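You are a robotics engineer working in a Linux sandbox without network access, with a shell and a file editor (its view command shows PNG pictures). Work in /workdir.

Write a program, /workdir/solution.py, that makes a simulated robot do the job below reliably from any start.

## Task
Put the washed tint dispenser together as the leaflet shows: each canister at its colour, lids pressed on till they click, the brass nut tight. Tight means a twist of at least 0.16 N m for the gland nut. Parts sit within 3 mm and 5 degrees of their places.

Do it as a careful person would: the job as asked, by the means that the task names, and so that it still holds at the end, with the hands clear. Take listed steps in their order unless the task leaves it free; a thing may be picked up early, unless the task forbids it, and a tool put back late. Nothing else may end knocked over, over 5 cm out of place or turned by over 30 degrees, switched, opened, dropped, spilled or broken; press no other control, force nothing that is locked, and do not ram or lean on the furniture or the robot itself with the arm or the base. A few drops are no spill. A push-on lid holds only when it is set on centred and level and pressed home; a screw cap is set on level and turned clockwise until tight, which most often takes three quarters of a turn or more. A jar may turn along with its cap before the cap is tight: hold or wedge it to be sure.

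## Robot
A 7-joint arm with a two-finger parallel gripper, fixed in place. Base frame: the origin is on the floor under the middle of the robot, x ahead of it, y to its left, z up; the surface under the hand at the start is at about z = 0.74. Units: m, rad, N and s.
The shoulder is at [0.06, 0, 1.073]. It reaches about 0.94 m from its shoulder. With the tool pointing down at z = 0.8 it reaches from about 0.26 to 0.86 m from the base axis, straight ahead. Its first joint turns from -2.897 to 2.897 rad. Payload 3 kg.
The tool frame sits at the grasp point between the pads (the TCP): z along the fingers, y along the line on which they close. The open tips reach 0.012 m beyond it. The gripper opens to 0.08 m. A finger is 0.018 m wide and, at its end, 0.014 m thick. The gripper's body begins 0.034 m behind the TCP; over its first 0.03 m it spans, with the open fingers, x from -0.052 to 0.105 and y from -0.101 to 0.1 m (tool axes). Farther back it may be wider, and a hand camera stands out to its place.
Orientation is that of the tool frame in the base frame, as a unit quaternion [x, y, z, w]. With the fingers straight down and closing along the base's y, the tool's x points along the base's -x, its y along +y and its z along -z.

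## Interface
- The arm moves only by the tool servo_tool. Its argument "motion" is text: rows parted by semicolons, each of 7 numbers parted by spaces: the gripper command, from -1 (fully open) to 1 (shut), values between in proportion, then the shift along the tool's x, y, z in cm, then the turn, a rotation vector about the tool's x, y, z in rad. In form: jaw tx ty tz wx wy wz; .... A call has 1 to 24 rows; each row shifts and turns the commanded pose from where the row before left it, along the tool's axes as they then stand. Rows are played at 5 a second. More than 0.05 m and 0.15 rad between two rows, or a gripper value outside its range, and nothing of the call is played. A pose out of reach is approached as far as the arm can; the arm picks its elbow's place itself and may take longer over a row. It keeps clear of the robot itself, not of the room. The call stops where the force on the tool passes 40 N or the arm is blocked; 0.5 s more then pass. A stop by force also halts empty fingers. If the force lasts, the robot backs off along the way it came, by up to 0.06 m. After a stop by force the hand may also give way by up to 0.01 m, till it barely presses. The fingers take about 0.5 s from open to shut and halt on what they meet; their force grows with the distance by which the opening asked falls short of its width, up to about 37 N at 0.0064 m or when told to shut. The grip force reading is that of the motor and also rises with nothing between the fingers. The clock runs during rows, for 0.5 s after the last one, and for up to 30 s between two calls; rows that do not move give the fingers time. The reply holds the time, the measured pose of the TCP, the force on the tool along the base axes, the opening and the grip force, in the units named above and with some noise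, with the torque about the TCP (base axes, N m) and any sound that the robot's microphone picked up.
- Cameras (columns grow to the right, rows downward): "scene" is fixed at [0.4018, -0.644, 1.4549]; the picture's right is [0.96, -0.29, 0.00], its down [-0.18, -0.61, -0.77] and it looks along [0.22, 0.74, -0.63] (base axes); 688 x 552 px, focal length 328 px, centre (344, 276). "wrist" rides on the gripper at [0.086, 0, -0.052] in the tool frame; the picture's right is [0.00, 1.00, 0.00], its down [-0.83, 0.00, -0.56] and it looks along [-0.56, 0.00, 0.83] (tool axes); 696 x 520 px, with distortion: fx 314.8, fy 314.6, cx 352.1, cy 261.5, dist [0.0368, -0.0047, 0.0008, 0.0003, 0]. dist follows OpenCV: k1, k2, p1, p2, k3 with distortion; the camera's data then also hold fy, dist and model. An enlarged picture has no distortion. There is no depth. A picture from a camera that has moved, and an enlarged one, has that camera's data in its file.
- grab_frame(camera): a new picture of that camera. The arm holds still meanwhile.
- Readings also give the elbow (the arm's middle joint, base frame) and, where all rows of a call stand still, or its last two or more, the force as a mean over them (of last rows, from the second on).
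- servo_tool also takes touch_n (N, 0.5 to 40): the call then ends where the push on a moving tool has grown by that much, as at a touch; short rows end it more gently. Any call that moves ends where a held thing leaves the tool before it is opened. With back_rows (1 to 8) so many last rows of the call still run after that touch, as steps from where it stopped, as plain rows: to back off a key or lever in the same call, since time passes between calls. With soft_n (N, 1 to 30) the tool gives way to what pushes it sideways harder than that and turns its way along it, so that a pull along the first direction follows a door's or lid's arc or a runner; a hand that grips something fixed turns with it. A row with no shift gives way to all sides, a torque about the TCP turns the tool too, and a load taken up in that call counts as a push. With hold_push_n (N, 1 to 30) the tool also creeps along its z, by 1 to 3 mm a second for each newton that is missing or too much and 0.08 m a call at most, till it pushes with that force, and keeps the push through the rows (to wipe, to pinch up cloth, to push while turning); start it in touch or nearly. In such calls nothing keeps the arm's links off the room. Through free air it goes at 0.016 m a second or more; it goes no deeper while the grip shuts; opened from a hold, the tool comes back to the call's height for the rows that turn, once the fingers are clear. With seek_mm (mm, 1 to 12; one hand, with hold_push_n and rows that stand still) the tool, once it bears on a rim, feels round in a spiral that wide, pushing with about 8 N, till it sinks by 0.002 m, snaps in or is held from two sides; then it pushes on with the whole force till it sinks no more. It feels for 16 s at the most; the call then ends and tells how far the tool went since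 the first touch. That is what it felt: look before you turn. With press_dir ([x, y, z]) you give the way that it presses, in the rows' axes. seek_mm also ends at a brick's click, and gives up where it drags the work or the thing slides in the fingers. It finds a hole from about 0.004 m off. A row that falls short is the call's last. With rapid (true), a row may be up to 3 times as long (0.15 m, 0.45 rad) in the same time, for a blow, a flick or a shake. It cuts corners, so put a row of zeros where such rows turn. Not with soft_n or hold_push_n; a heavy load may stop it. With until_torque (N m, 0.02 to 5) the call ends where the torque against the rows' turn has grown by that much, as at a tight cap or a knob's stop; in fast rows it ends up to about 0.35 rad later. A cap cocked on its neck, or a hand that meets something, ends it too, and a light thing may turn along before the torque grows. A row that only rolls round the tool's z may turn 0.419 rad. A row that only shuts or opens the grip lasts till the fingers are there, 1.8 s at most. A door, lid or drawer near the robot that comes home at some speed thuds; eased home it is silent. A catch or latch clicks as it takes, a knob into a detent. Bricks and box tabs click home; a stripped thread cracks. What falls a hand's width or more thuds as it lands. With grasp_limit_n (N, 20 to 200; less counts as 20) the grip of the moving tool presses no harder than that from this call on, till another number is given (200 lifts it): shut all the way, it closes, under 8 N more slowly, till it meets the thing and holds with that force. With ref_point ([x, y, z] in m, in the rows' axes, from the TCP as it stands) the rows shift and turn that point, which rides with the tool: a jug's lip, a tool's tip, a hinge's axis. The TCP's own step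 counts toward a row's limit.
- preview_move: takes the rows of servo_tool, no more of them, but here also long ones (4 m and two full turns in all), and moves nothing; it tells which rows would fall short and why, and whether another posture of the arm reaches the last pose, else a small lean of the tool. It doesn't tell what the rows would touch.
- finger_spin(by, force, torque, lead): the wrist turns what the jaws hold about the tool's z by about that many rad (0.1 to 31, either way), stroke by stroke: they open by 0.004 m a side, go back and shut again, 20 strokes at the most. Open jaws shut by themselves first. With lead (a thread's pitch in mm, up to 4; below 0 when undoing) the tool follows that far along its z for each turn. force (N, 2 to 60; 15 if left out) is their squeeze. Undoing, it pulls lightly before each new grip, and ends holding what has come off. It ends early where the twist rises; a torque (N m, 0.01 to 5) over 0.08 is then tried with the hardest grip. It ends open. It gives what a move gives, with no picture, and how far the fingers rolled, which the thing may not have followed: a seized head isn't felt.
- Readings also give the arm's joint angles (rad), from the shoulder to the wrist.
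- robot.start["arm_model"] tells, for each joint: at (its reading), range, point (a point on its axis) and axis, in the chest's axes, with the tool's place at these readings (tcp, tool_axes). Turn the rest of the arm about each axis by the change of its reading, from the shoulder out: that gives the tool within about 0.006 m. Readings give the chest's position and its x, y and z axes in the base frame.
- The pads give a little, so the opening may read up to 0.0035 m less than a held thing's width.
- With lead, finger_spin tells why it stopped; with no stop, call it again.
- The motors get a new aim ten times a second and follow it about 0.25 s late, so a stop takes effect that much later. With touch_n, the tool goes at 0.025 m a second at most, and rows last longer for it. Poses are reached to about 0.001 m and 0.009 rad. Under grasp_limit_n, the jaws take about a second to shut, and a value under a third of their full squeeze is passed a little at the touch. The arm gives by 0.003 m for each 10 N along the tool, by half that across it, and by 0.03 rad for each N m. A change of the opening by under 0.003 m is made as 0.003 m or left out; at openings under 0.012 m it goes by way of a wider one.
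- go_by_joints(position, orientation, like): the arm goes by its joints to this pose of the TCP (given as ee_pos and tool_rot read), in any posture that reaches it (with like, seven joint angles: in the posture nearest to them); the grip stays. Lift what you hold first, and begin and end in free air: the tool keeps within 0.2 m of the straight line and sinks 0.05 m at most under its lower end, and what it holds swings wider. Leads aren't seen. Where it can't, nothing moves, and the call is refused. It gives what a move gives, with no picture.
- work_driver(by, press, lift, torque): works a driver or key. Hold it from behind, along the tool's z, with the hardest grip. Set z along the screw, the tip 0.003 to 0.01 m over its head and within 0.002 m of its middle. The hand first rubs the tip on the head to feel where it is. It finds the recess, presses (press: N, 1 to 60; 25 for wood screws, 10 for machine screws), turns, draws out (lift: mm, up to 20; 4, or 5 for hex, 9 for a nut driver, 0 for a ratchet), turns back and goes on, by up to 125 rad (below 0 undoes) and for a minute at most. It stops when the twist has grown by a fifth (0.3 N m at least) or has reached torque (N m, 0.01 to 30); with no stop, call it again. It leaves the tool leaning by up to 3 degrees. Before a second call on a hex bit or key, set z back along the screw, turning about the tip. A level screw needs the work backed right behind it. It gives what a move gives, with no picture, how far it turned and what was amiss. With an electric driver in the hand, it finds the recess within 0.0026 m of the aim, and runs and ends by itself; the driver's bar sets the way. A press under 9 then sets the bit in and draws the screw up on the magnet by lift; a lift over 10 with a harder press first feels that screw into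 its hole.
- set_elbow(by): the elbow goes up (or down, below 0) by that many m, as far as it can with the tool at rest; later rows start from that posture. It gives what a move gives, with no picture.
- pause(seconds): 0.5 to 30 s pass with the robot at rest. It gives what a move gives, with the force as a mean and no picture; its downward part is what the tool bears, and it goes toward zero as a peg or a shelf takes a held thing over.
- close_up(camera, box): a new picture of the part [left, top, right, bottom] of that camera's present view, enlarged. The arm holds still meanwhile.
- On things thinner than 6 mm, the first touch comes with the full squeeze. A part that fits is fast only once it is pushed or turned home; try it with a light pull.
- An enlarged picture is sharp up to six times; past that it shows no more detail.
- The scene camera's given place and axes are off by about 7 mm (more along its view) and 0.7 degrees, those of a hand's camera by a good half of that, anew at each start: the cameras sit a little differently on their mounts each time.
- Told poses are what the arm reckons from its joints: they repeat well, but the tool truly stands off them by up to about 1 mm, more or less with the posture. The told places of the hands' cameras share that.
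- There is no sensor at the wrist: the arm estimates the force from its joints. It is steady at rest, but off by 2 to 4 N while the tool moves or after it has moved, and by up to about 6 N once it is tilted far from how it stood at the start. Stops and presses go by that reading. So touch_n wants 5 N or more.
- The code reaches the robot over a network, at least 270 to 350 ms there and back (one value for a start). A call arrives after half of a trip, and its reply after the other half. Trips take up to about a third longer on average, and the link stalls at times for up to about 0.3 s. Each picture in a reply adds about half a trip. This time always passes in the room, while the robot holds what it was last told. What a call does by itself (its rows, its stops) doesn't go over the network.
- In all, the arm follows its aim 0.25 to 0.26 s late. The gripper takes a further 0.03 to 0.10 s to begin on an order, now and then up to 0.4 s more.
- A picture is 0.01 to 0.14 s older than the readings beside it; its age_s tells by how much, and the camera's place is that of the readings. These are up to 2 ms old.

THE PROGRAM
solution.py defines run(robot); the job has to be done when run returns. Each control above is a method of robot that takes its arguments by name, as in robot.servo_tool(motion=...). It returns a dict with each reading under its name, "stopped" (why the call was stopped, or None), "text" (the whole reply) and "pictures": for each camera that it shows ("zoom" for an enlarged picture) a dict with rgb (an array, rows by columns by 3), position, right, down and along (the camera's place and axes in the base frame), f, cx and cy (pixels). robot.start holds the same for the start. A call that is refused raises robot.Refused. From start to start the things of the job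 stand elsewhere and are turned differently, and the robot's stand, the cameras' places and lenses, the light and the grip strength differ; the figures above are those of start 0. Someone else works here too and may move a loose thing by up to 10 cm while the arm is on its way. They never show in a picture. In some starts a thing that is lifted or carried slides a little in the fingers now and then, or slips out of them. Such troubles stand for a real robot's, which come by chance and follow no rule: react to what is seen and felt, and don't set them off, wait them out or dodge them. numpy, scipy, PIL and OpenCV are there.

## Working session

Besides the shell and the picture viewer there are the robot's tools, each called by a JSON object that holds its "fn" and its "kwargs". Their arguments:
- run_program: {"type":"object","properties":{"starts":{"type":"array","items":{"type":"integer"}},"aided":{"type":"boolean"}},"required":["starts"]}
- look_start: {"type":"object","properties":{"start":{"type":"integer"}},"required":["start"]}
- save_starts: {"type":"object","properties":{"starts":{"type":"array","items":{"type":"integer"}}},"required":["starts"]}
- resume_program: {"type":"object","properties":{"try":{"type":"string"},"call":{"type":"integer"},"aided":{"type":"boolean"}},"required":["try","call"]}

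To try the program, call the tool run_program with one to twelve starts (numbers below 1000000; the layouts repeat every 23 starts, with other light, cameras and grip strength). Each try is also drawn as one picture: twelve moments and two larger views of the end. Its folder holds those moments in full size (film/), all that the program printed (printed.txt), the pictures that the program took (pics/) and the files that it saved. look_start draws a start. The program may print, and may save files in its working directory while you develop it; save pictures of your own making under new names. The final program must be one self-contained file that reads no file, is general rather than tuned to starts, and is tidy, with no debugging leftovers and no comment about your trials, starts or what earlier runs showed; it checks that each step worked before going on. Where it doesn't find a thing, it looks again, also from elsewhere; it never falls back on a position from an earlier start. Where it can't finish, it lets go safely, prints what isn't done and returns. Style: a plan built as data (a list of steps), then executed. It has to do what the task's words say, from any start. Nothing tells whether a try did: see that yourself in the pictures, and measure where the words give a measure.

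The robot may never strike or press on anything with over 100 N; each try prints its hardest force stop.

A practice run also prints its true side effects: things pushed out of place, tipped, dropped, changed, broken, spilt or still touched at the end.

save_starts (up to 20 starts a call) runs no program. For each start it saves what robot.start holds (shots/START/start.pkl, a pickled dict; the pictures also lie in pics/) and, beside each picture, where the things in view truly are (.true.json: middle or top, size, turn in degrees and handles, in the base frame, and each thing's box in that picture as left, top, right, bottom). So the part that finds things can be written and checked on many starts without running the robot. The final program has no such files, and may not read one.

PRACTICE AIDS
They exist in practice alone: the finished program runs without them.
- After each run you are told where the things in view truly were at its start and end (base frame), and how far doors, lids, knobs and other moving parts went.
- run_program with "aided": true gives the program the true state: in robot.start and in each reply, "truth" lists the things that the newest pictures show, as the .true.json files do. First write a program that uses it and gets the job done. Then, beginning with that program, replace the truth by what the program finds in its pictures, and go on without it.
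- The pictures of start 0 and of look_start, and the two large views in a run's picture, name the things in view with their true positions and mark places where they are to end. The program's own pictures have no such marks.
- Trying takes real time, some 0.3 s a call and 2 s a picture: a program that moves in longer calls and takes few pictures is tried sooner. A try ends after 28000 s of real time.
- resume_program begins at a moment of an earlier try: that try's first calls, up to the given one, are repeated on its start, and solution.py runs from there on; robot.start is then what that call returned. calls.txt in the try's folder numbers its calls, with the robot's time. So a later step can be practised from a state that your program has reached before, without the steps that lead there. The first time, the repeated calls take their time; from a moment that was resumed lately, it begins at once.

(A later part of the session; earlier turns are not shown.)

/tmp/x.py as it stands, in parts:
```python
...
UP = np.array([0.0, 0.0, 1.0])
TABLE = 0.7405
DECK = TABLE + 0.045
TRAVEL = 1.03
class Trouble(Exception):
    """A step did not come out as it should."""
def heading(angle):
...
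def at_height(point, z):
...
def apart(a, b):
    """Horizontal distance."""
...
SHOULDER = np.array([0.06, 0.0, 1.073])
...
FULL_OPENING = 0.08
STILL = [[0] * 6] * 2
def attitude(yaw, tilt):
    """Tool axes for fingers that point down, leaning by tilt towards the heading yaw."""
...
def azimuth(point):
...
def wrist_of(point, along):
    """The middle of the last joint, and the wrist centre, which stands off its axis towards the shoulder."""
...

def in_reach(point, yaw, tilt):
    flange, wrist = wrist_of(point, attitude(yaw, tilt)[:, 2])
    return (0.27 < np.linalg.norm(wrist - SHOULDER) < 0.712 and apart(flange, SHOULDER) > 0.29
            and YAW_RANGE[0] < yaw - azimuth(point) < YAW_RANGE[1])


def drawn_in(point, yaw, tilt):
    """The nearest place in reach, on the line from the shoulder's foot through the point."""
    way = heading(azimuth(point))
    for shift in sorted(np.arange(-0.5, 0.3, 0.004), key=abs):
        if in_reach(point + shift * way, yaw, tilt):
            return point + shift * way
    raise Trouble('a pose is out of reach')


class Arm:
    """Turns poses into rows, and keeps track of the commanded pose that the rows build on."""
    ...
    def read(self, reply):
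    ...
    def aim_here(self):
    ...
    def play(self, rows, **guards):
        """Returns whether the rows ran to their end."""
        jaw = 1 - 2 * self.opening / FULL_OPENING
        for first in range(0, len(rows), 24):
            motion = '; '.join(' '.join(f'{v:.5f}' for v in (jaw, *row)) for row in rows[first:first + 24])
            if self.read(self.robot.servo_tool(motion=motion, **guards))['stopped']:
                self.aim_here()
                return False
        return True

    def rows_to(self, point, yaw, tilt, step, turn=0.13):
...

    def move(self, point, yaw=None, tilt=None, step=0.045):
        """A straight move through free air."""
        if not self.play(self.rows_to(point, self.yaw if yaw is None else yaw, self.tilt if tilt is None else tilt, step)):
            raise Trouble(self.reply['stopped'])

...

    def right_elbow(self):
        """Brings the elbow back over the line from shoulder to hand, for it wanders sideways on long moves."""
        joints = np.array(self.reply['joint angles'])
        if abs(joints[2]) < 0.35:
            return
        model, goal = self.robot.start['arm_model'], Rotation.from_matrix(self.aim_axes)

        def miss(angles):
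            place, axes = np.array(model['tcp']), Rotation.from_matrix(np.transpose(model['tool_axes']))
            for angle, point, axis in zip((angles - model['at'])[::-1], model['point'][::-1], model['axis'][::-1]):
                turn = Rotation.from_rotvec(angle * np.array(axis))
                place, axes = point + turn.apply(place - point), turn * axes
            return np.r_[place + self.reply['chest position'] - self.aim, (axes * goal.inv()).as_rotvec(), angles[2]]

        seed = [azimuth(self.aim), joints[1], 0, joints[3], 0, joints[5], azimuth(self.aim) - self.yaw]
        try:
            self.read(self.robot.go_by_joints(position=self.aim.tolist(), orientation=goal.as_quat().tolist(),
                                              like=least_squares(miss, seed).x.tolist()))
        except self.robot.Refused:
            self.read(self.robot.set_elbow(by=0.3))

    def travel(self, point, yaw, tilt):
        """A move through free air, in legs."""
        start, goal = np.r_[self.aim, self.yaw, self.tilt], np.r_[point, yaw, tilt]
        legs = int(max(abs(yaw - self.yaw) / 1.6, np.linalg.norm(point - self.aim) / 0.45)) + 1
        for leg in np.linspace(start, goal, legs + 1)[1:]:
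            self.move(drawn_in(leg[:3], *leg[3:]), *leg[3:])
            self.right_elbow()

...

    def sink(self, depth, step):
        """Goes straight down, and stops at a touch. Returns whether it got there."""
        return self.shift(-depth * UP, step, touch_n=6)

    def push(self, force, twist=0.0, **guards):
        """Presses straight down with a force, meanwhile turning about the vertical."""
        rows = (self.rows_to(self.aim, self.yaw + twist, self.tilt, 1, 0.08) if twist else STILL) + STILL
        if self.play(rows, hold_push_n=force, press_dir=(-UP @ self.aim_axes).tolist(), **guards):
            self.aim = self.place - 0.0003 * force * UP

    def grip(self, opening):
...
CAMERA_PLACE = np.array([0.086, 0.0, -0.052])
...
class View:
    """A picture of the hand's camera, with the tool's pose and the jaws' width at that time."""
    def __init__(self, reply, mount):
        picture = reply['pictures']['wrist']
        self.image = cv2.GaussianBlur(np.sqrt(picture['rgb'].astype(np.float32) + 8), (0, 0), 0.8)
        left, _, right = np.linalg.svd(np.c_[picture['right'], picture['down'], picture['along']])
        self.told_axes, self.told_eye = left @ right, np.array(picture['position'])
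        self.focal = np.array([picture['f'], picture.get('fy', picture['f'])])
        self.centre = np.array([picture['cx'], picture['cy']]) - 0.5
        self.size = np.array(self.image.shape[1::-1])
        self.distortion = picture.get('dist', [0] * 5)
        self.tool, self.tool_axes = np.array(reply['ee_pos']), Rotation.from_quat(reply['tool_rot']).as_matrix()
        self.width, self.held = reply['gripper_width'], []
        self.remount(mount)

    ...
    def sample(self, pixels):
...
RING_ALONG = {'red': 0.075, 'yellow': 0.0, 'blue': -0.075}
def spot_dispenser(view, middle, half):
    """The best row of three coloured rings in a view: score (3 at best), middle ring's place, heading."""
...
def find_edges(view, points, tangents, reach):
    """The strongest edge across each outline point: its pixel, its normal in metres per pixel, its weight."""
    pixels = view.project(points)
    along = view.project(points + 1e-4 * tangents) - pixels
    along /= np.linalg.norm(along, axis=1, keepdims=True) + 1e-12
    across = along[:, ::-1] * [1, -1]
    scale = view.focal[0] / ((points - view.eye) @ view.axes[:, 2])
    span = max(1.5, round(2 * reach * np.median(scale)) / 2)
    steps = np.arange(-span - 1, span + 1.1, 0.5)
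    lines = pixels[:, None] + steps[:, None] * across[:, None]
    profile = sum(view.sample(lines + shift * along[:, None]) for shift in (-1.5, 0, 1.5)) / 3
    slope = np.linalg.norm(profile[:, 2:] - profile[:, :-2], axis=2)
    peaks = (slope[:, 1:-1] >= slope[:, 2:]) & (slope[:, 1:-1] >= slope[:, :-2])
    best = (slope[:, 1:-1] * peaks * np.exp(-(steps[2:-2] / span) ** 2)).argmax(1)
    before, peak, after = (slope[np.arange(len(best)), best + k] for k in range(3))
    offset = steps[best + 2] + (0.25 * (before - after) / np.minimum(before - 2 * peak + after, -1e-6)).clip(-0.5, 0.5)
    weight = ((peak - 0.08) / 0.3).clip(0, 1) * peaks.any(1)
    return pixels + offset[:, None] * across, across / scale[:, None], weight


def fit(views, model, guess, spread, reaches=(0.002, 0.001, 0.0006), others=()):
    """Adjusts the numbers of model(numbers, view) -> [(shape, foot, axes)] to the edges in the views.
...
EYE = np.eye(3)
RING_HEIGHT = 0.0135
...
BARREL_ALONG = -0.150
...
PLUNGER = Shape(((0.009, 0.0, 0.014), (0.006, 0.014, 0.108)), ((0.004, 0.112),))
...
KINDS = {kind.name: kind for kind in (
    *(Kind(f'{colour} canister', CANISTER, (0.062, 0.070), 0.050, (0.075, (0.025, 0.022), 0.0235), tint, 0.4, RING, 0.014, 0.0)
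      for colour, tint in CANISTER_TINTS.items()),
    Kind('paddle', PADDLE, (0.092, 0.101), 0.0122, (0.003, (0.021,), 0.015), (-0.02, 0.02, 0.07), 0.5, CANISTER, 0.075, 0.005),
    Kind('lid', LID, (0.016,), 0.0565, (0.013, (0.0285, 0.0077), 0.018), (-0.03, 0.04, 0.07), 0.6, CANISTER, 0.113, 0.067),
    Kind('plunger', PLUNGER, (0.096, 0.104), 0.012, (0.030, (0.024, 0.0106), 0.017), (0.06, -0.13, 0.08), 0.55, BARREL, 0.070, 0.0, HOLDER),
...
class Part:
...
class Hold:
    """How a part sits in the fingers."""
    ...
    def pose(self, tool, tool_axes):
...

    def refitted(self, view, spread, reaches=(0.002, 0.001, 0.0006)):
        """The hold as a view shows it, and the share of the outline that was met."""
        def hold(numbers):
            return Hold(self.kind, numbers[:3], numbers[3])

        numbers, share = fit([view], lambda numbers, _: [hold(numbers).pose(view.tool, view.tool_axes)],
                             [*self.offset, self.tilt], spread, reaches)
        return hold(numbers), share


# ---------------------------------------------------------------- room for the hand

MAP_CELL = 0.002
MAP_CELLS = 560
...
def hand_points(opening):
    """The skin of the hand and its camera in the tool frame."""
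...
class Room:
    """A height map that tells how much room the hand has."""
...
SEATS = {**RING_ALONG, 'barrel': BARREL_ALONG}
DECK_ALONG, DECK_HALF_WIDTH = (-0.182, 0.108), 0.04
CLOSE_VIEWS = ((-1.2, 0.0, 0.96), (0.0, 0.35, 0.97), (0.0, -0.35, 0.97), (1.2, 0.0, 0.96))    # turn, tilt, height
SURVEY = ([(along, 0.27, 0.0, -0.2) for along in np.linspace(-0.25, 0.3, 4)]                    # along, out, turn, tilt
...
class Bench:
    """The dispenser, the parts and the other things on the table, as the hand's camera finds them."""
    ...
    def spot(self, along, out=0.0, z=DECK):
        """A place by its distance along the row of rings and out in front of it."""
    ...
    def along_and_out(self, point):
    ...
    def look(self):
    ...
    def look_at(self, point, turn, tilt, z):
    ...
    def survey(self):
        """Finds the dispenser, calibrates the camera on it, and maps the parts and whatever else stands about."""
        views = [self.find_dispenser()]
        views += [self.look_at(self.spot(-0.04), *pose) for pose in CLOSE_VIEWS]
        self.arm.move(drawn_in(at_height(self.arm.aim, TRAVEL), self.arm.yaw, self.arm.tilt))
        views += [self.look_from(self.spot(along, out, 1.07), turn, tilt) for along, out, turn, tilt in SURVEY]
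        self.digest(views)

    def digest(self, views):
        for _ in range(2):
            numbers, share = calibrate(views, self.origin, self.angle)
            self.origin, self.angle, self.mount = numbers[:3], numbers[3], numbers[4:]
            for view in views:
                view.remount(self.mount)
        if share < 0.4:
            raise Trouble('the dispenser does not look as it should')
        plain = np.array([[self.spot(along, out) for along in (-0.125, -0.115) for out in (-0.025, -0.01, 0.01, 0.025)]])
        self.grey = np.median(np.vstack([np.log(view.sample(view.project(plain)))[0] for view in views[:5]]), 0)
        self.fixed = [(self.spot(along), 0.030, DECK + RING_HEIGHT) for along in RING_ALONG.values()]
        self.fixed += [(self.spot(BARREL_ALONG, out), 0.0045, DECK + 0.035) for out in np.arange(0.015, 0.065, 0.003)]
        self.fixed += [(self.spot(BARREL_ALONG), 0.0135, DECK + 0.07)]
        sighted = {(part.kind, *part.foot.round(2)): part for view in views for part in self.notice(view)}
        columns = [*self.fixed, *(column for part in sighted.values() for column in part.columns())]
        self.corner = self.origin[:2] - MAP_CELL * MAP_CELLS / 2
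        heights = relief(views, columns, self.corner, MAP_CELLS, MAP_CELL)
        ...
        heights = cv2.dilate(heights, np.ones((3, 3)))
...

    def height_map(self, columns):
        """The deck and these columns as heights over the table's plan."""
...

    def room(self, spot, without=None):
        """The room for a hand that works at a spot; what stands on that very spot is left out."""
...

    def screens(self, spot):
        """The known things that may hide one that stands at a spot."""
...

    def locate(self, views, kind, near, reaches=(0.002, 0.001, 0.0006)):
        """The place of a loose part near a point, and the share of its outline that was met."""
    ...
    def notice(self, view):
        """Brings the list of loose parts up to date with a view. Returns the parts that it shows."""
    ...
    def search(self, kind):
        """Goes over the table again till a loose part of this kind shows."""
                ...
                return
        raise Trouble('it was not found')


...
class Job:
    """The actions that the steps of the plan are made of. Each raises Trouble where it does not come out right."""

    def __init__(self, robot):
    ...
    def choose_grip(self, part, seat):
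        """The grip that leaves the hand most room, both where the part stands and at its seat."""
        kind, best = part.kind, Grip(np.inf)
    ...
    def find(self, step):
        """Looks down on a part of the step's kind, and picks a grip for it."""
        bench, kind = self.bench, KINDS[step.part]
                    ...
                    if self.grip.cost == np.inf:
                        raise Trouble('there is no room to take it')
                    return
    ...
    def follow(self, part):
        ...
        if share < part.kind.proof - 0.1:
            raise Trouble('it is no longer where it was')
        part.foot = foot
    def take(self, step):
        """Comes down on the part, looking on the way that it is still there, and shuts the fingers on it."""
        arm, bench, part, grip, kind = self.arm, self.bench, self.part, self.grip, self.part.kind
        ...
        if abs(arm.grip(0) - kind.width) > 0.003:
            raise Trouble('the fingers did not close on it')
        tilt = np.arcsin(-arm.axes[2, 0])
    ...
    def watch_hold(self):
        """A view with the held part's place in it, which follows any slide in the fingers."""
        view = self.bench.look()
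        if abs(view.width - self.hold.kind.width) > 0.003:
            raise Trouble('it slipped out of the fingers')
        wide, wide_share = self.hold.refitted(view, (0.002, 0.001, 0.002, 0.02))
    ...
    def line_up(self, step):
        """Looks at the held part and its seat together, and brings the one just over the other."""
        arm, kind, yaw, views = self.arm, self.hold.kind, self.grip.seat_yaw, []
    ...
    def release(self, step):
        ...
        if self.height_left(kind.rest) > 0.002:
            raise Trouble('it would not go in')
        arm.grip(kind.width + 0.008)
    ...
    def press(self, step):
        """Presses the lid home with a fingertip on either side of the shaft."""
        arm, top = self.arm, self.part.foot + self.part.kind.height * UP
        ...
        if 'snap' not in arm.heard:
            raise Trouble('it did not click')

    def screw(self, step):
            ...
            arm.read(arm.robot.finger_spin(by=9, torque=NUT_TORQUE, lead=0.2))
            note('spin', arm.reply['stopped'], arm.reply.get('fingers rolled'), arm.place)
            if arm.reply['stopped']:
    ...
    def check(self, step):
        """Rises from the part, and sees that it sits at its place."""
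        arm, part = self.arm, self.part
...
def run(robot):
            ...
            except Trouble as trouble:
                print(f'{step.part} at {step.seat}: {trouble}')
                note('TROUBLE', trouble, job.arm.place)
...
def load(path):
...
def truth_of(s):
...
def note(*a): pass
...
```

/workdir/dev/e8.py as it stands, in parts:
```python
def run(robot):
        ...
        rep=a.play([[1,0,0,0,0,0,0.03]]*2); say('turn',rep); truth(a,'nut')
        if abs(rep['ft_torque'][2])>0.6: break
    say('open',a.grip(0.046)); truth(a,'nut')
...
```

```bash
cd /workdir; python - <<'E'
s=open('src/a_base.py').read()
s=s.replace('''def in_reach(point, yaw, tilt):
    flange, wrist = wrist_of(point, attitude(yaw, tilt)[:, 2])
    return (0.27 < np.linalg.norm(wrist - SHOULDER) < 0.712 and''','''def in_reach(point, yaw, tilt, span=0.712):
    flange, wrist = wrist_of(point, attitude(yaw, tilt)[:, 2])
    return (0.27 < np.linalg.norm(wrist - SHOULDER) < span and''')
s=s.replace('"""The nearest place in reach,','"""The nearest place in easy reach,').replace("if in_reach(point + shift * way, yaw, tilt):","if in_reach(point + shift * way, yaw, tilt, 0.7):")
s=s.replace('''            if self.read(self.robot.servo_tool(motion=motion, **guards))['stopped']:
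                self.aim_here()
''','''            reply = self.read(self.robot.servo_tool(motion=motion, **guards))
            if reply['stopped'] or any(key.startswith('out of reach') for key in reply):
                self.aim_here()
''')
a=s.index("    def move(self"); b=s.index("    def right_elbow")
s=s[:a]+'''    def run_through(self, poses, step):
        """Moves through free air, and takes its bearings anew where the commanded pose has crept off the reckoned one."""
        if not self.play([row for pose in poses for row in self.rows_to(*pose, step)]):
            raise Trouble(self.reply['stopped'] or 'a pose is out of reach')
        if np.linalg.norm(self.place - self.aim) > 0.0015 or abs(self.axes - self.aim_axes).max() > 0.012:
            self.aim_here()

    def move(self, point, yaw=None, tilt=None, step=0.025):
        self.run_through([(point, self.yaw if yaw is None else yaw, self.tilt if tilt is None else tilt)], step)

    def rise(self, z):
        self.move(at_height(self.aim, max(z, self.aim[2])))

    def shift(self, way, step=0.02, **guards):
        """A fine move without turning. Returns whether it ran to its end."""
        return self.play(self.rows_to(self.aim + way, self.yaw, self.tilt, step) + STILL, **guards)

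'''+s[b:]
a=s.index("    def travel(self"); b=s.index("    def sink(")
s=s[:a]+'''    def travel(self, point, yaw, tilt, step=0.045):
        """A long move, kept within easy reach, with the elbow seen to on the way."""
        start, goal = np.r_[self.aim, self.yaw, self.tilt], np.r_[point, yaw, tilt]
        count = int(max(np.abs(goal - start)[3:].sum() / 0.12, np.linalg.norm(point - self.aim) / 0.04)) + 1
        for leg in np.array_split(np.linspace(start, goal, count + 1)[1:], count // 14 + 1):
            self.run_through([(drawn_in(pose[:3], *pose[3:]), *pose[3:]) for pose in leg], step)
            self.right_elbow()

'''+s[b:]
s=s.replace('''        """Presses straight down with a force, meanwhile turning about the vertical."""''','''        """Presses straight down with a force, meanwhile turning about the vertical, and eases off again."""''')
s=s.replace('''            self.aim = self.place - 0.0003 * force * UP
''','''            self.shift(0.0003 * force * UP)
            self.aim_here()
''')
s=s.replace("self.image = cv2.GaussianBlur(np.sqrt(picture['rgb'].astype(np.float32) + 8), (0, 0), 0.8)","self.image = np.sqrt(cv2.GaussianBlur(picture['rgb'].astype(np.float32), (0, 0), 0.8) + 8)")
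open('src/a_base.py','w').write(s)

s=open('src/b_fit.py').read()
s=s.replace('''    profile = sum(view.sample(lines + shift * along[:, None]) for shift in (-1.5, 0, 1.5)) / 3
    slope = np.linalg.norm(profile[:, 2:] - profile[:, :-2], axis=2)
''','''    profile = sum(view.sample(lines + shift * along[:, None]) ** 2 for shift in (-1.5, 0, 1.5)) / 3
    slope = np.linalg.norm((profile[:, 2:] - profile[:, :-2]) / np.sqrt(4 * profile.mean(1, keepdims=True)), axis=2)
''')
open('src/b_fit.py','w').write(s)

s=open('src/d_parts.py').read()
a=s.index("    def refitted("); b=s.index("# ---------------------------------------------------------------- room for the hand")
s=s[:a]+'''    def refitted(self, view, reaches=(0.002, 0.001, 0.0006)):
        """The hold as a view shows it, and the share of the outline that was met."""
        def hold(numbers):
            return Hold(self.kind, numbers[:3], numbers[3])

        numbers, share = fit([view], lambda numbers, _: [hold(numbers).pose(view.tool, view.tool_axes)],
                             [*self.offset, self.tilt], (0.002, 0.001, 0.002, 0.02), reaches)
        return hold(numbers), share

    def at_depth(self, depth):
        """The same hold with the foot moved along the camera's line of sight, along which one picture tells least."""
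        sight = self.offset - attitude(0, self.tilt) @ CAMERA_PLACE
        return replace(self, offset=self.offset + sight * (depth - self.offset[2]) / sight[2])


'''+s[b:]
open('src/d_parts.py','w').write(s)

s=open('src/e_bench.py').read()
s=s.replace("self.arm.move(drawn_in(at_height(self.arm.aim, TRAVEL), self.arm.yaw, self.arm.tilt))","self.arm.travel(at_height(self.arm.aim, TRAVEL), self.arm.yaw, self.arm.tilt)")
s=s.replace("for out in np.arange(0.015, 0.065, 0.003)]","for out in np.linspace(0.015, SPOUT_END, 17)]")
s=s.replace("CLOSE_VIEWS =","SPOUT_END = 0.063\nCLOSE_VIEWS =")
a=s.index("    def room(self"); b=s.index("    def screens(")
s=s[:a]+'''    def room(self, without, seat=None):
        """The room for a hand that handles a part; at a seat, what stands in that seat is left out."""
        columns = [*self.fixed, *(column for part in self.parts if part is not without for column in part.columns())]
        heights = self.height_map([column for column in columns if seat is None or apart(column[0], seat) > 0.008])
        return Room(np.maximum(heights, self.clutter), self.corner)

    def way_out(self, part):
        """The level shift that takes a part out from under the spout."""
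        along, out = self.along_and_out(part.foot)
        away = part.foot - self.spot(BARREL_ALONG, min(out, SPOUT_END) - 0.002, part.foot[2])
        lack = max(radius for radius, *_ in part.kind.shape.drums) + 0.011 - np.linalg.norm(away)
        return away / np.linalg.norm(away) * max(lack, 0) * (out > 0)

'''+s[b:]
open('src/e_bench.py','w').write(s)
E
cat > src/f_job.py <<'E'


# ---------------------------------------------------------------- the work

TILTS = np.linspace(-0.8, 0.8, 17)
TURNS = np.radians(np.arange(-97.5, 190, 7.5))
CLEAR = 0.95            # height of the grasp point at which the hand is over all that stands on the deck
CARRY = 0.915           # height of a carried part's foot
LEAST_GAP = 0.0015
SEATED = 0.002          # how far over its place a part may stop
NUT_GRASP = 0.0805      # height of the grasp point over the deck for turning the nut, with the palm just over the rod
NUT_TIGHT = 0.060       # height of the tight nut over the deck
NUT_TORQUE = 0.27


def best_yaw(room, skin, points, tilt, top, shunned=()):
    """The cost and yaw of the best way for the hand to stand at these points, and to rise from them to a height."""
    def cost(yaw):
        if not in_reach(at_height(points[-1], top), yaw, tilt):
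            return np.inf
        gap = min(room.gap(skin, point, yaw, tilt) for point in points)
        return ((np.exp(-gap / 0.003) if gap >= LEAST_GAP else np.inf) + 0.01 * abs(yaw - azimuth(points[0]) - 0.5)
                + sum(0.5 * np.cos(yaw - other) ** 8 for other in shunned))

    return min((cost(yaw), yaw) for yaw in azimuth(points[0]) + TURNS)


@dataclass(frozen=True)
class Grip:
    cost: float
    height: float = 0.0
    opening: float = 0.0
    tilt: float = 0.0
    yaw: float = 0.0
    seat_yaw: float = 0.0


class Job:
    """The actions that the steps of the plan are made of. Each raises Trouble where it does not come out right."""

    def __init__(self, robot):
        self.arm = Arm(robot)
        self.bench = Bench(self.arm)
        self.part = self.grip = self.hold = self.target = None
        self.shunned = []

    def choose_grip(self, part, seat):
        """The grip that leaves the hand most room, both where the part stands and at its seat."""
        kind, best, way_out = part.kind, Grip(np.inf), self.bench.way_out(part)
        here, there = self.bench.room(part), self.bench.room(part, seat)
        feet = np.linspace(part.foot, part.foot + way_out, 3 if way_out.any() else 1)
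        ways = [(0.25 * tilt ** 2 * (1 + (tilt > 0)) + 0.1 * rank + 0.06 * (spare < 0.01), tilt, height, spare)
                for tilt in TILTS for rank, height in enumerate(kind.grips) for spare in (0.014, 0.008)]
        for cost, tilt, height, spare in sorted(ways):
            if cost < best.cost:
                top = max(CLEAR, CARRY + height)
                pick, yaw = best_yaw(here, hand_points(kind.width + spare), feet + height * UP, tilt, top, self.shunned)
                put, seat_yaw = best_yaw(there, hand_points(kind.width + 0.008), [seat + (kind.rest + height) * UP], tilt, top)
                if cost + pick + put < best.cost:
                    best = Grip(cost + pick + put, height, kind.width + spare, tilt, yaw, seat_yaw)
        return best

    def loose(self, kind):
        return sorted((part for part in self.bench.parts if part.kind is kind and not part.seat),
                      key=lambda part: apart(part.foot, self.arm.place))

    def find(self, step):
        """Looks down on a part of the step's kind, and picks a grip for it."""
        bench, kind = self.bench, KINDS[step.part]
        for _ in range(6):
            if not self.loose(kind):
                bench.search(kind)
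            expected = self.loose(kind)[0]
            shown = bench.notice(bench.look_at(expected.foot, 0, -0.3, TRAVEL))
            for part in self.loose(kind):
                if part in shown and apart(part.foot, expected.foot) < 0.03:
                    self.part, self.grip = part, self.choose_grip(part, bench.spot(SEATS[step.seat]))
                    if self.grip.cost == np.inf:
                        raise Trouble('there is no room to take it')
                    return
            bench.parts = [part for part in bench.parts if part is not expected]
        raise Trouble('it was not found')

    def follow(self, part):
        foot, share = self.bench.locate([self.bench.look()], part.kind, part.foot)
        note('locate', share, foot - part.foot)
        if share < part.kind.proof - 0.1:
            raise Trouble('it is no longer where it was')
        part.foot = foot

    def take(self, step):
        """Comes down on the part, looking on the way that it is still there, and shuts the fingers on it."""
        arm, part, grip, kind = self.arm, self.part, self.grip, self.part.kind
        arm.opening = grip.opening
        arm.travel(at_height(part.foot, TRAVEL), grip.yaw, grip.tilt)
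        arm.move(at_height(part.foot, CLEAR), grip.yaw, grip.tilt)
        for height, pace in ((kind.height + 0.025, 0.005), (grip.height, 0.003)):
            self.follow(part)
            arm.shift(at_height(part.foot - arm.place, -0.004))
            if not arm.sink(arm.place[2] - part.foot[2] - height, pace):
                self.shunned.append(grip.yaw)
                raise Trouble('the hand touched something near it')
        if abs(arm.grip(0) - kind.width) > 0.003:
            raise Trouble('the fingers did not close on it')
        tilt = np.arcsin(-arm.axes[2, 0])
        self.hold = Hold(kind, (part.foot - arm.place) @ arm.axes @ attitude(0, tilt).T, tilt)
        note('gripped', arm.width, self.hold)

    def lift(self, step):
        arm, bench, part = self.arm, self.bench, self.part
        way_out, free = bench.way_out(part), 0.034 if part.kind.stand else 0.008
        if way_out.any():
            arm.rise(arm.aim[2] + free)
            arm.move(arm.aim + way_out, step=0.005)
        arm.rise(max(CLEAR, CARRY + self.grip.height))
        bench.parts.remove(part)
        if part.kind.stand:
            bench.fixed.append((part.foot, 0.024, TABLE + 0.03))
        self.watch_hold()
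        along, out = bench.along_and_out(part.foot)
        if out < -0.02:
            arm.travel(bench.spot(along, 0, arm.aim[2]), arm.yaw, self.hold.tilt, 0.02)

    def watch_hold(self):
        """A view with the held part's place in it, which follows any slide in the fingers."""
        view = self.bench.look()
        if abs(view.width - self.hold.kind.width) > 0.003:
            raise Trouble('it slipped out of the fingers')
        hold, share = self.hold.refitted(view)
        self.hold = hold.at_depth(self.hold.offset[2]) if abs(hold.offset[2] - self.hold.offset[2]) < 0.0015 else hold
        note('watch', view.width, hold, share, self.hold)
        view.held = [hold.pose(view.tool, view.tool_axes)]
        return view

    def held_foot(self):
        return self.hold.pose(self.arm.place, self.arm.axes)[1]

    def height_over(self, level):
        """How far the held part's foot is over a level of its seat."""
        return self.held_foot()[2] - self.target[2] - level

    def line_up(self, step):
        """Looks at the held part and its seat together, and brings the one just over the other."""
        arm, kind, yaw, views = self.arm, self.hold.kind, self.grip.seat_yaw, []
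        self.target = self.bench.spot(SEATS[step.seat])
        arm.travel(at_height(self.target, max(CLEAR, CARRY + self.grip.height)), yaw, self.hold.tilt, 0.02)
        for rise in (0.035, 0.009):
            foot = self.target + (kind.mouth + rise) * UP
            arm.move(foot - Rotation.from_rotvec(yaw * UP).apply(self.hold.offset), yaw, self.hold.tilt, 0.02)
            views.append(self.watch_hold())
            before = self.target
            self.target, share = fit(views, lambda foot, _: [(kind.guide, foot, EYE)], at_height(self.target, DECK),
                                     (0.002, 0.002, 0.0003), others=self.bench.screens(self.target))
            note('target', share, self.target - before)
        self.home_in(kind.mouth)

    def home_in(self, level):
        """Steps down to just over a level, each step taking out a part of the miss: the joints stick if they are only nudged."""
        for count in range(10):
            miss, spare = self.target - self.held_foot(), self.height_over(level) - 0.002
            if np.hypot(*miss[:2]) < 0.0003 and spare < 0.001:
                break
            self.arm.shift(at_height(miss * (0.6 if count else 1), -np.clip(spare, 0, 0.002)))
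        note('miss', count, self.target - self.held_foot())

    def lower(self, step):
        """Lets the part down into its seat. Where it sticks it is pushed, and where it bears on a rim it feels for the hole."""
        arm, kind = self.arm, self.hold.kind
        twist = 0.25 * (kind.shape is PLUNGER)
        for remedy in ({'twist': twist}, {'twist': -twist, **({} if twist else {'seek_mm': 3})}, {'seek_mm': 3}, None):
            done = arm.sink(self.height_over(kind.rest) + 0.0015, 0.002)
            note('lower', done, self.height_over(kind.rest), self.target - self.held_foot(), arm.reply['force'])
            if self.height_over(kind.rest) > SEATED and remedy:
                arm.push(10, **remedy)
                note('REMEDY', remedy, self.height_over(kind.rest), self.target - self.held_foot(), arm.reply['stopped'])
            if self.height_over(kind.rest) < SEATED:
                return
        raise Trouble('it would not go in')

    def release(self, step):
        kind = self.hold.kind
        self.arm.grip(kind.width + 0.008)
        self.part, self.hold = Part(kind, self.target + kind.rest * UP, step.seat), None
        self.bench.parts.append(self.part)

    def press(self, step):
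        """Presses the lid home with a fingertip on either side of the shaft."""
        arm, top = self.arm, self.part.foot + self.part.kind.height * UP
        corner = attitude(arm.yaw, arm.tilt) @ [0.009 * np.sign(round(arm.tilt, 1)), 0, 0.012]
        arm.rise(top[2] + 0.02)
        arm.opening = 0.026
        arm.shift(top - corner + 0.004 * UP - arm.place, 0.004)
        arm.sink(0.006, 0.002)
        for force in (18, 26, 34):
            if 'snap' not in arm.heard:
                arm.push(force)
                note('press', force, arm.heard, arm.place + corner - top, arm.reply['force'], arm.reply['stopped'])
        if 'snap' not in arm.heard:
            raise Trouble('it did not click')

    def choose_swing(self, point):
        """The tilt at which the hand can turn farthest round the nut, and the yaws from and to which it can."""
        room, skin, swings = self.bench.room(self.part, point), hand_points(self.part.kind.width + 0.008), []
        for tilt in TILTS:
            start = None
            for yaw in azimuth(point) + TURNS:
                free = room.gap(skin, point, yaw, tilt) > 0.003 and in_reach(at_height(point, 0.93), yaw, tilt)
                start = (yaw if start is None else start) if free else None
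                if free:
                    swings.append((min(yaw - start, 2.0) - 2 * abs(tilt), tilt, yaw, start))
        if not swings:
            raise Trouble('there is no room to turn it')
        return max(swings)[1:]

    def tighten(self, turn):
        """Lets the wrist turn the nut by itself. Returns whether the twist rose to the torque wanted."""
        reply = self.arm.read(self.arm.robot.finger_spin(by=turn, torque=NUT_TORQUE, lead=0.1))
        note('spin', reply['stopped'], reply.get('fingers rolled'), self.arm.place)
        self.arm.aim_here()
        return 'torque asked for' in str(reply['stopped'])

    def screw(self, step):
        """Turns the nut down till it is tight: by the wrist if the hand can stand upright, else by strokes of the leaning hand."""
        arm, point, opening = self.arm, self.target + NUT_GRASP * UP, self.part.kind.width + 0.008
        upright = in_reach(at_height(point, 0.93), azimuth(point), 0)
        tilt, start, end = (0.0, arm.yaw, None) if upright else self.choose_swing(point)
        note('swing', tilt, start - azimuth(point), end and end - azimuth(point))
        arm.rise(0.93)
        arm.travel(arm.aim, start, tilt)
        arm.move(at_height(point, 0.93), start, tilt)
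        arm.shift(at_height(point - arm.place, -0.004))
        if not arm.sink(arm.place[2] - point[2], 0.003):
            raise Trouble('the hand touched something near it')
        turned = 0.0
        while turned < 30:
            if upright:
                turned += 9
                if self.tighten(9):
                    break
                continue
            arm.move(point, start, tilt)
            arm.shift(point - arm.place)
            arm.grip(0)
            free = arm.play(arm.rows_to(arm.aim, end, tilt, 1, 0.1), until_torque=NUT_TORQUE)
            turned += start - arm.yaw
            note('stroke', turned, arm.width, arm.place - point, arm.reply['force'], arm.reply['ft_torque'], arm.reply['stopped'])
            arm.grip(opening)
            if not free or turned > 18:
                arm.move(point, (start + end) / 2, tilt)
                if self.tighten(0.2):
                    break
        else:
            raise Trouble('it does not get tight')
        self.part.foot = self.target + NUT_TIGHT * UP

    def check(self, step):
        """Rises from the part, and sees that it sits at its place."""
        arm, part = self.arm, self.part
        arm.rise(max(0.93, part.foot[2] + part.kind.height + 0.03))
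        arm.grip(FULL_OPENING)
        foot, share = fit([self.bench.look()], lambda foot, _: [(part.kind.shape, foot, EYE)], part.foot, (0.002, 0.002, 0.004),
                          others=[*self.bench.screens(part.foot), (part.kind.guide, self.target, EYE)])
        note('check', share, foot - part.foot)
        self.withdraw()

    def withdraw(self):
        self.arm.rise(CLEAR)
        self.arm.move(drawn_in(at_height(self.arm.aim, TRAVEL), self.arm.yaw, self.arm.tilt), step=0.045)

    def recover(self, step):
        """Gets clear after a trouble. Returns the action to go on from."""
        arm = self.arm
        if self.hold and abs(arm.grip(0) - self.hold.kind.width) < 0.003:
            arm.rise(max(CLEAR, CARRY + self.grip.height))
            return step.actions.index(Job.line_up)
        self.hold = None
        if self.part:
            arm.grip(self.part.kind.width + 0.008)
        if self.part and self.part.seat:
            return step.actions.index(Job.release) + 1
        self.withdraw()
        return 0

    def do(self, step):
        self.part, self.shunned, self.arm.heard, first = None, [], '', 0
        for _ in range(6):
            try:
                for action in step.actions[first:]:
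                    action(self, step)
                return
            except Trouble as trouble:
                print(f'{step.part} at {step.seat}: {trouble}')
                note('TROUBLE', trouble, self.arm.place)
                first = self.recover(step)
        raise Trouble('it failed again and again')


@dataclass(frozen=True)
class Step:
    part: str
    seat: str
    actions: tuple


PUT_IN = (Job.find, Job.take, Job.lift, Job.line_up, Job.lower, Job.release)
PLAN = [
    *(Step(f'{colour} canister', colour, (*PUT_IN, Job.check)) for colour in RING_ALONG),
    *(Step('paddle', colour, (*PUT_IN, Job.check)) for colour in RING_ALONG),
    *(Step('lid', colour, (*PUT_IN, Job.press, Job.check)) for colour in RING_ALONG),
    Step('plunger', 'barrel', (*PUT_IN, Job.check)),
    Step('nut', 'barrel', (*PUT_IN, Job.screw, Job.check)),
]


def run(robot):
    job = Job(robot)
    job.bench.survey()
    for step in PLAN:
        job.do(step)
E
cat > dev/t5.py <<'E'
NAMES={'red tint canister':'red canister','yellow tint canister':'yellow canister','blue tint canister':'blue canister','stirring paddle':'paddle','canister lid':'lid','pump plunger':'plunger','gland nut':'nut'}
def disp(s):
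    st=pickle.load(open(f'shots/{s}/start.pkl','rb')); v=View(st,np.zeros(6))
    sc,o,a=spot_dispenser(v,(0.6,0.15),0.55); a=np.round(a/(np.pi/4))*np.pi/4
    if abs(a-np.pi/2)<0.1: o=np.array([0.7147+np.round((o[0]-0.71)/0.1)*0.1,-0.1635+np.round((o[1]+0.1635)/0.05)*0.05,0])
    elif abs(a)<0.1: o=np.array([0.5865,-0.0155,0])
    else:
        u,w=heading(a),heading(a+np.pi/2); r=np.array([0.656,0.4956,0]); d=at_height(o,0)-r; o=r+u*np.round(d@u/0.05)*0.05+w*np.round((d@w-0.004)/0.05)*0.05
    return at_height(o,DECK),a,st
def ideal(s):
    o,a,st=disp(s)
    class R: start=st
    J=Job(R); B=J.bench; B.origin,B.angle=o,a; B.corner=o[:2]-MAP_CELL*MAP_CELLS/2
    B.fixed=[(B.spot(x),0.030,DECK+RING_HEIGHT) for x in RING_ALONG.values()]+[(B.spot(BARREL_ALONG,out),0.0045,DECK+0.035) for out in np.linspace(0.015,SPOUT_END,17)]+[(B.spot(BARREL_ALONG),0.0135,DECK+0.07)]
    B.clutter=B.height_map([(B.spot(0.3685,0.06*k-0.005),0.012,0.877 if k<2 else 0.822) for k in range(4)]+[(B.spot(x,-0.12-d),0.006,TABLE+d*2.2) for x in np.arange(-0.22,0.22,0.008) for d in np.arange(0,0.12,0.008)])
    B.clutter[B.clutter==np.float32(DECK)]=0
    B.parts=[Part(KINDS[NAMES[t['name']]],at_height(t['centre'],KINDS[NAMES[t['name']]].floor)) for t in truth_of(s) if t['name'] in NAMES]
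    return J,B
if __name__=='__main__':
  for s in map(int,sys.argv[1:]) if sys.argv[1:] else range(23):
    J,B=ideal(s); out=[]; t=time.time()
    for step in PLAN:
        if not J.loose(KINDS[step.part]): continue
        p=J.loose(KINDS[step.part])[0]; seat=B.spot(SEATS[step.seat]); g=J.choose_grip(p,seat)
        if g.cost>0.15 or B.way_out(p).any(): out.append('%s %.2f t%.1f out%.0f'%(step.part.split()[-1],g.cost,g.tilt,1000*np.linalg.norm(B.way_out(p))))
        p.foot=seat+p.kind.rest*UP; p.seat='x'; J.part=p
    pt=seat+NUT_GRASP*UP
    if not in_reach(at_height(pt,0.93),azimuth(pt),0): tl,a,b=J.choose_swing(pt); out.append('SWING t%.1f %.1f..%.1f'%(tl,a-azimuth(pt),b-azimuth(pt)))
    print(s,len(B.parts),'%.0fs'%(time.time()-t),'; '.join(out),flush=True)
E
cat src/*.py dev/off.py dev/t5.py > /tmp/x.py; python /tmp/x.py
```

```text
0 11 2s 
1 11 1s 
2 11 3s paddle 0.13 t-0.2 out17; lid inf t0.0 out0
3 11 3s paddle 0.28 t-0.7 out0; nut 0.57 t0.3 out0; SWING t0.1 -0.3..-1.2
4 11 2s 
5 11 2s SWING t-0.2 3.0..2.1
6 11 2s 
7 11 2s 
8 11 2s SWING t0.3 -0.3..-0.8
9 11 2s SWING t0.1 -0.3..-1.2
10 11 1s 
11 11 2s 
12 11 2s 
13 11 4s canister inf t0.0 out0; paddle 0.06 t-0.1 out10
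14 11 2s 
15 11 3s paddle 0.15 t0.1 out23
16 11 3s nut inf t0.0 out20
17 11 3s canister 0.27 t0.0 out0
18 11 1s 
19 11 3s canister inf t0.0 out0
20 11 2s 
21 11 2s 
22 11 3s canister inf t0.0 out0
```

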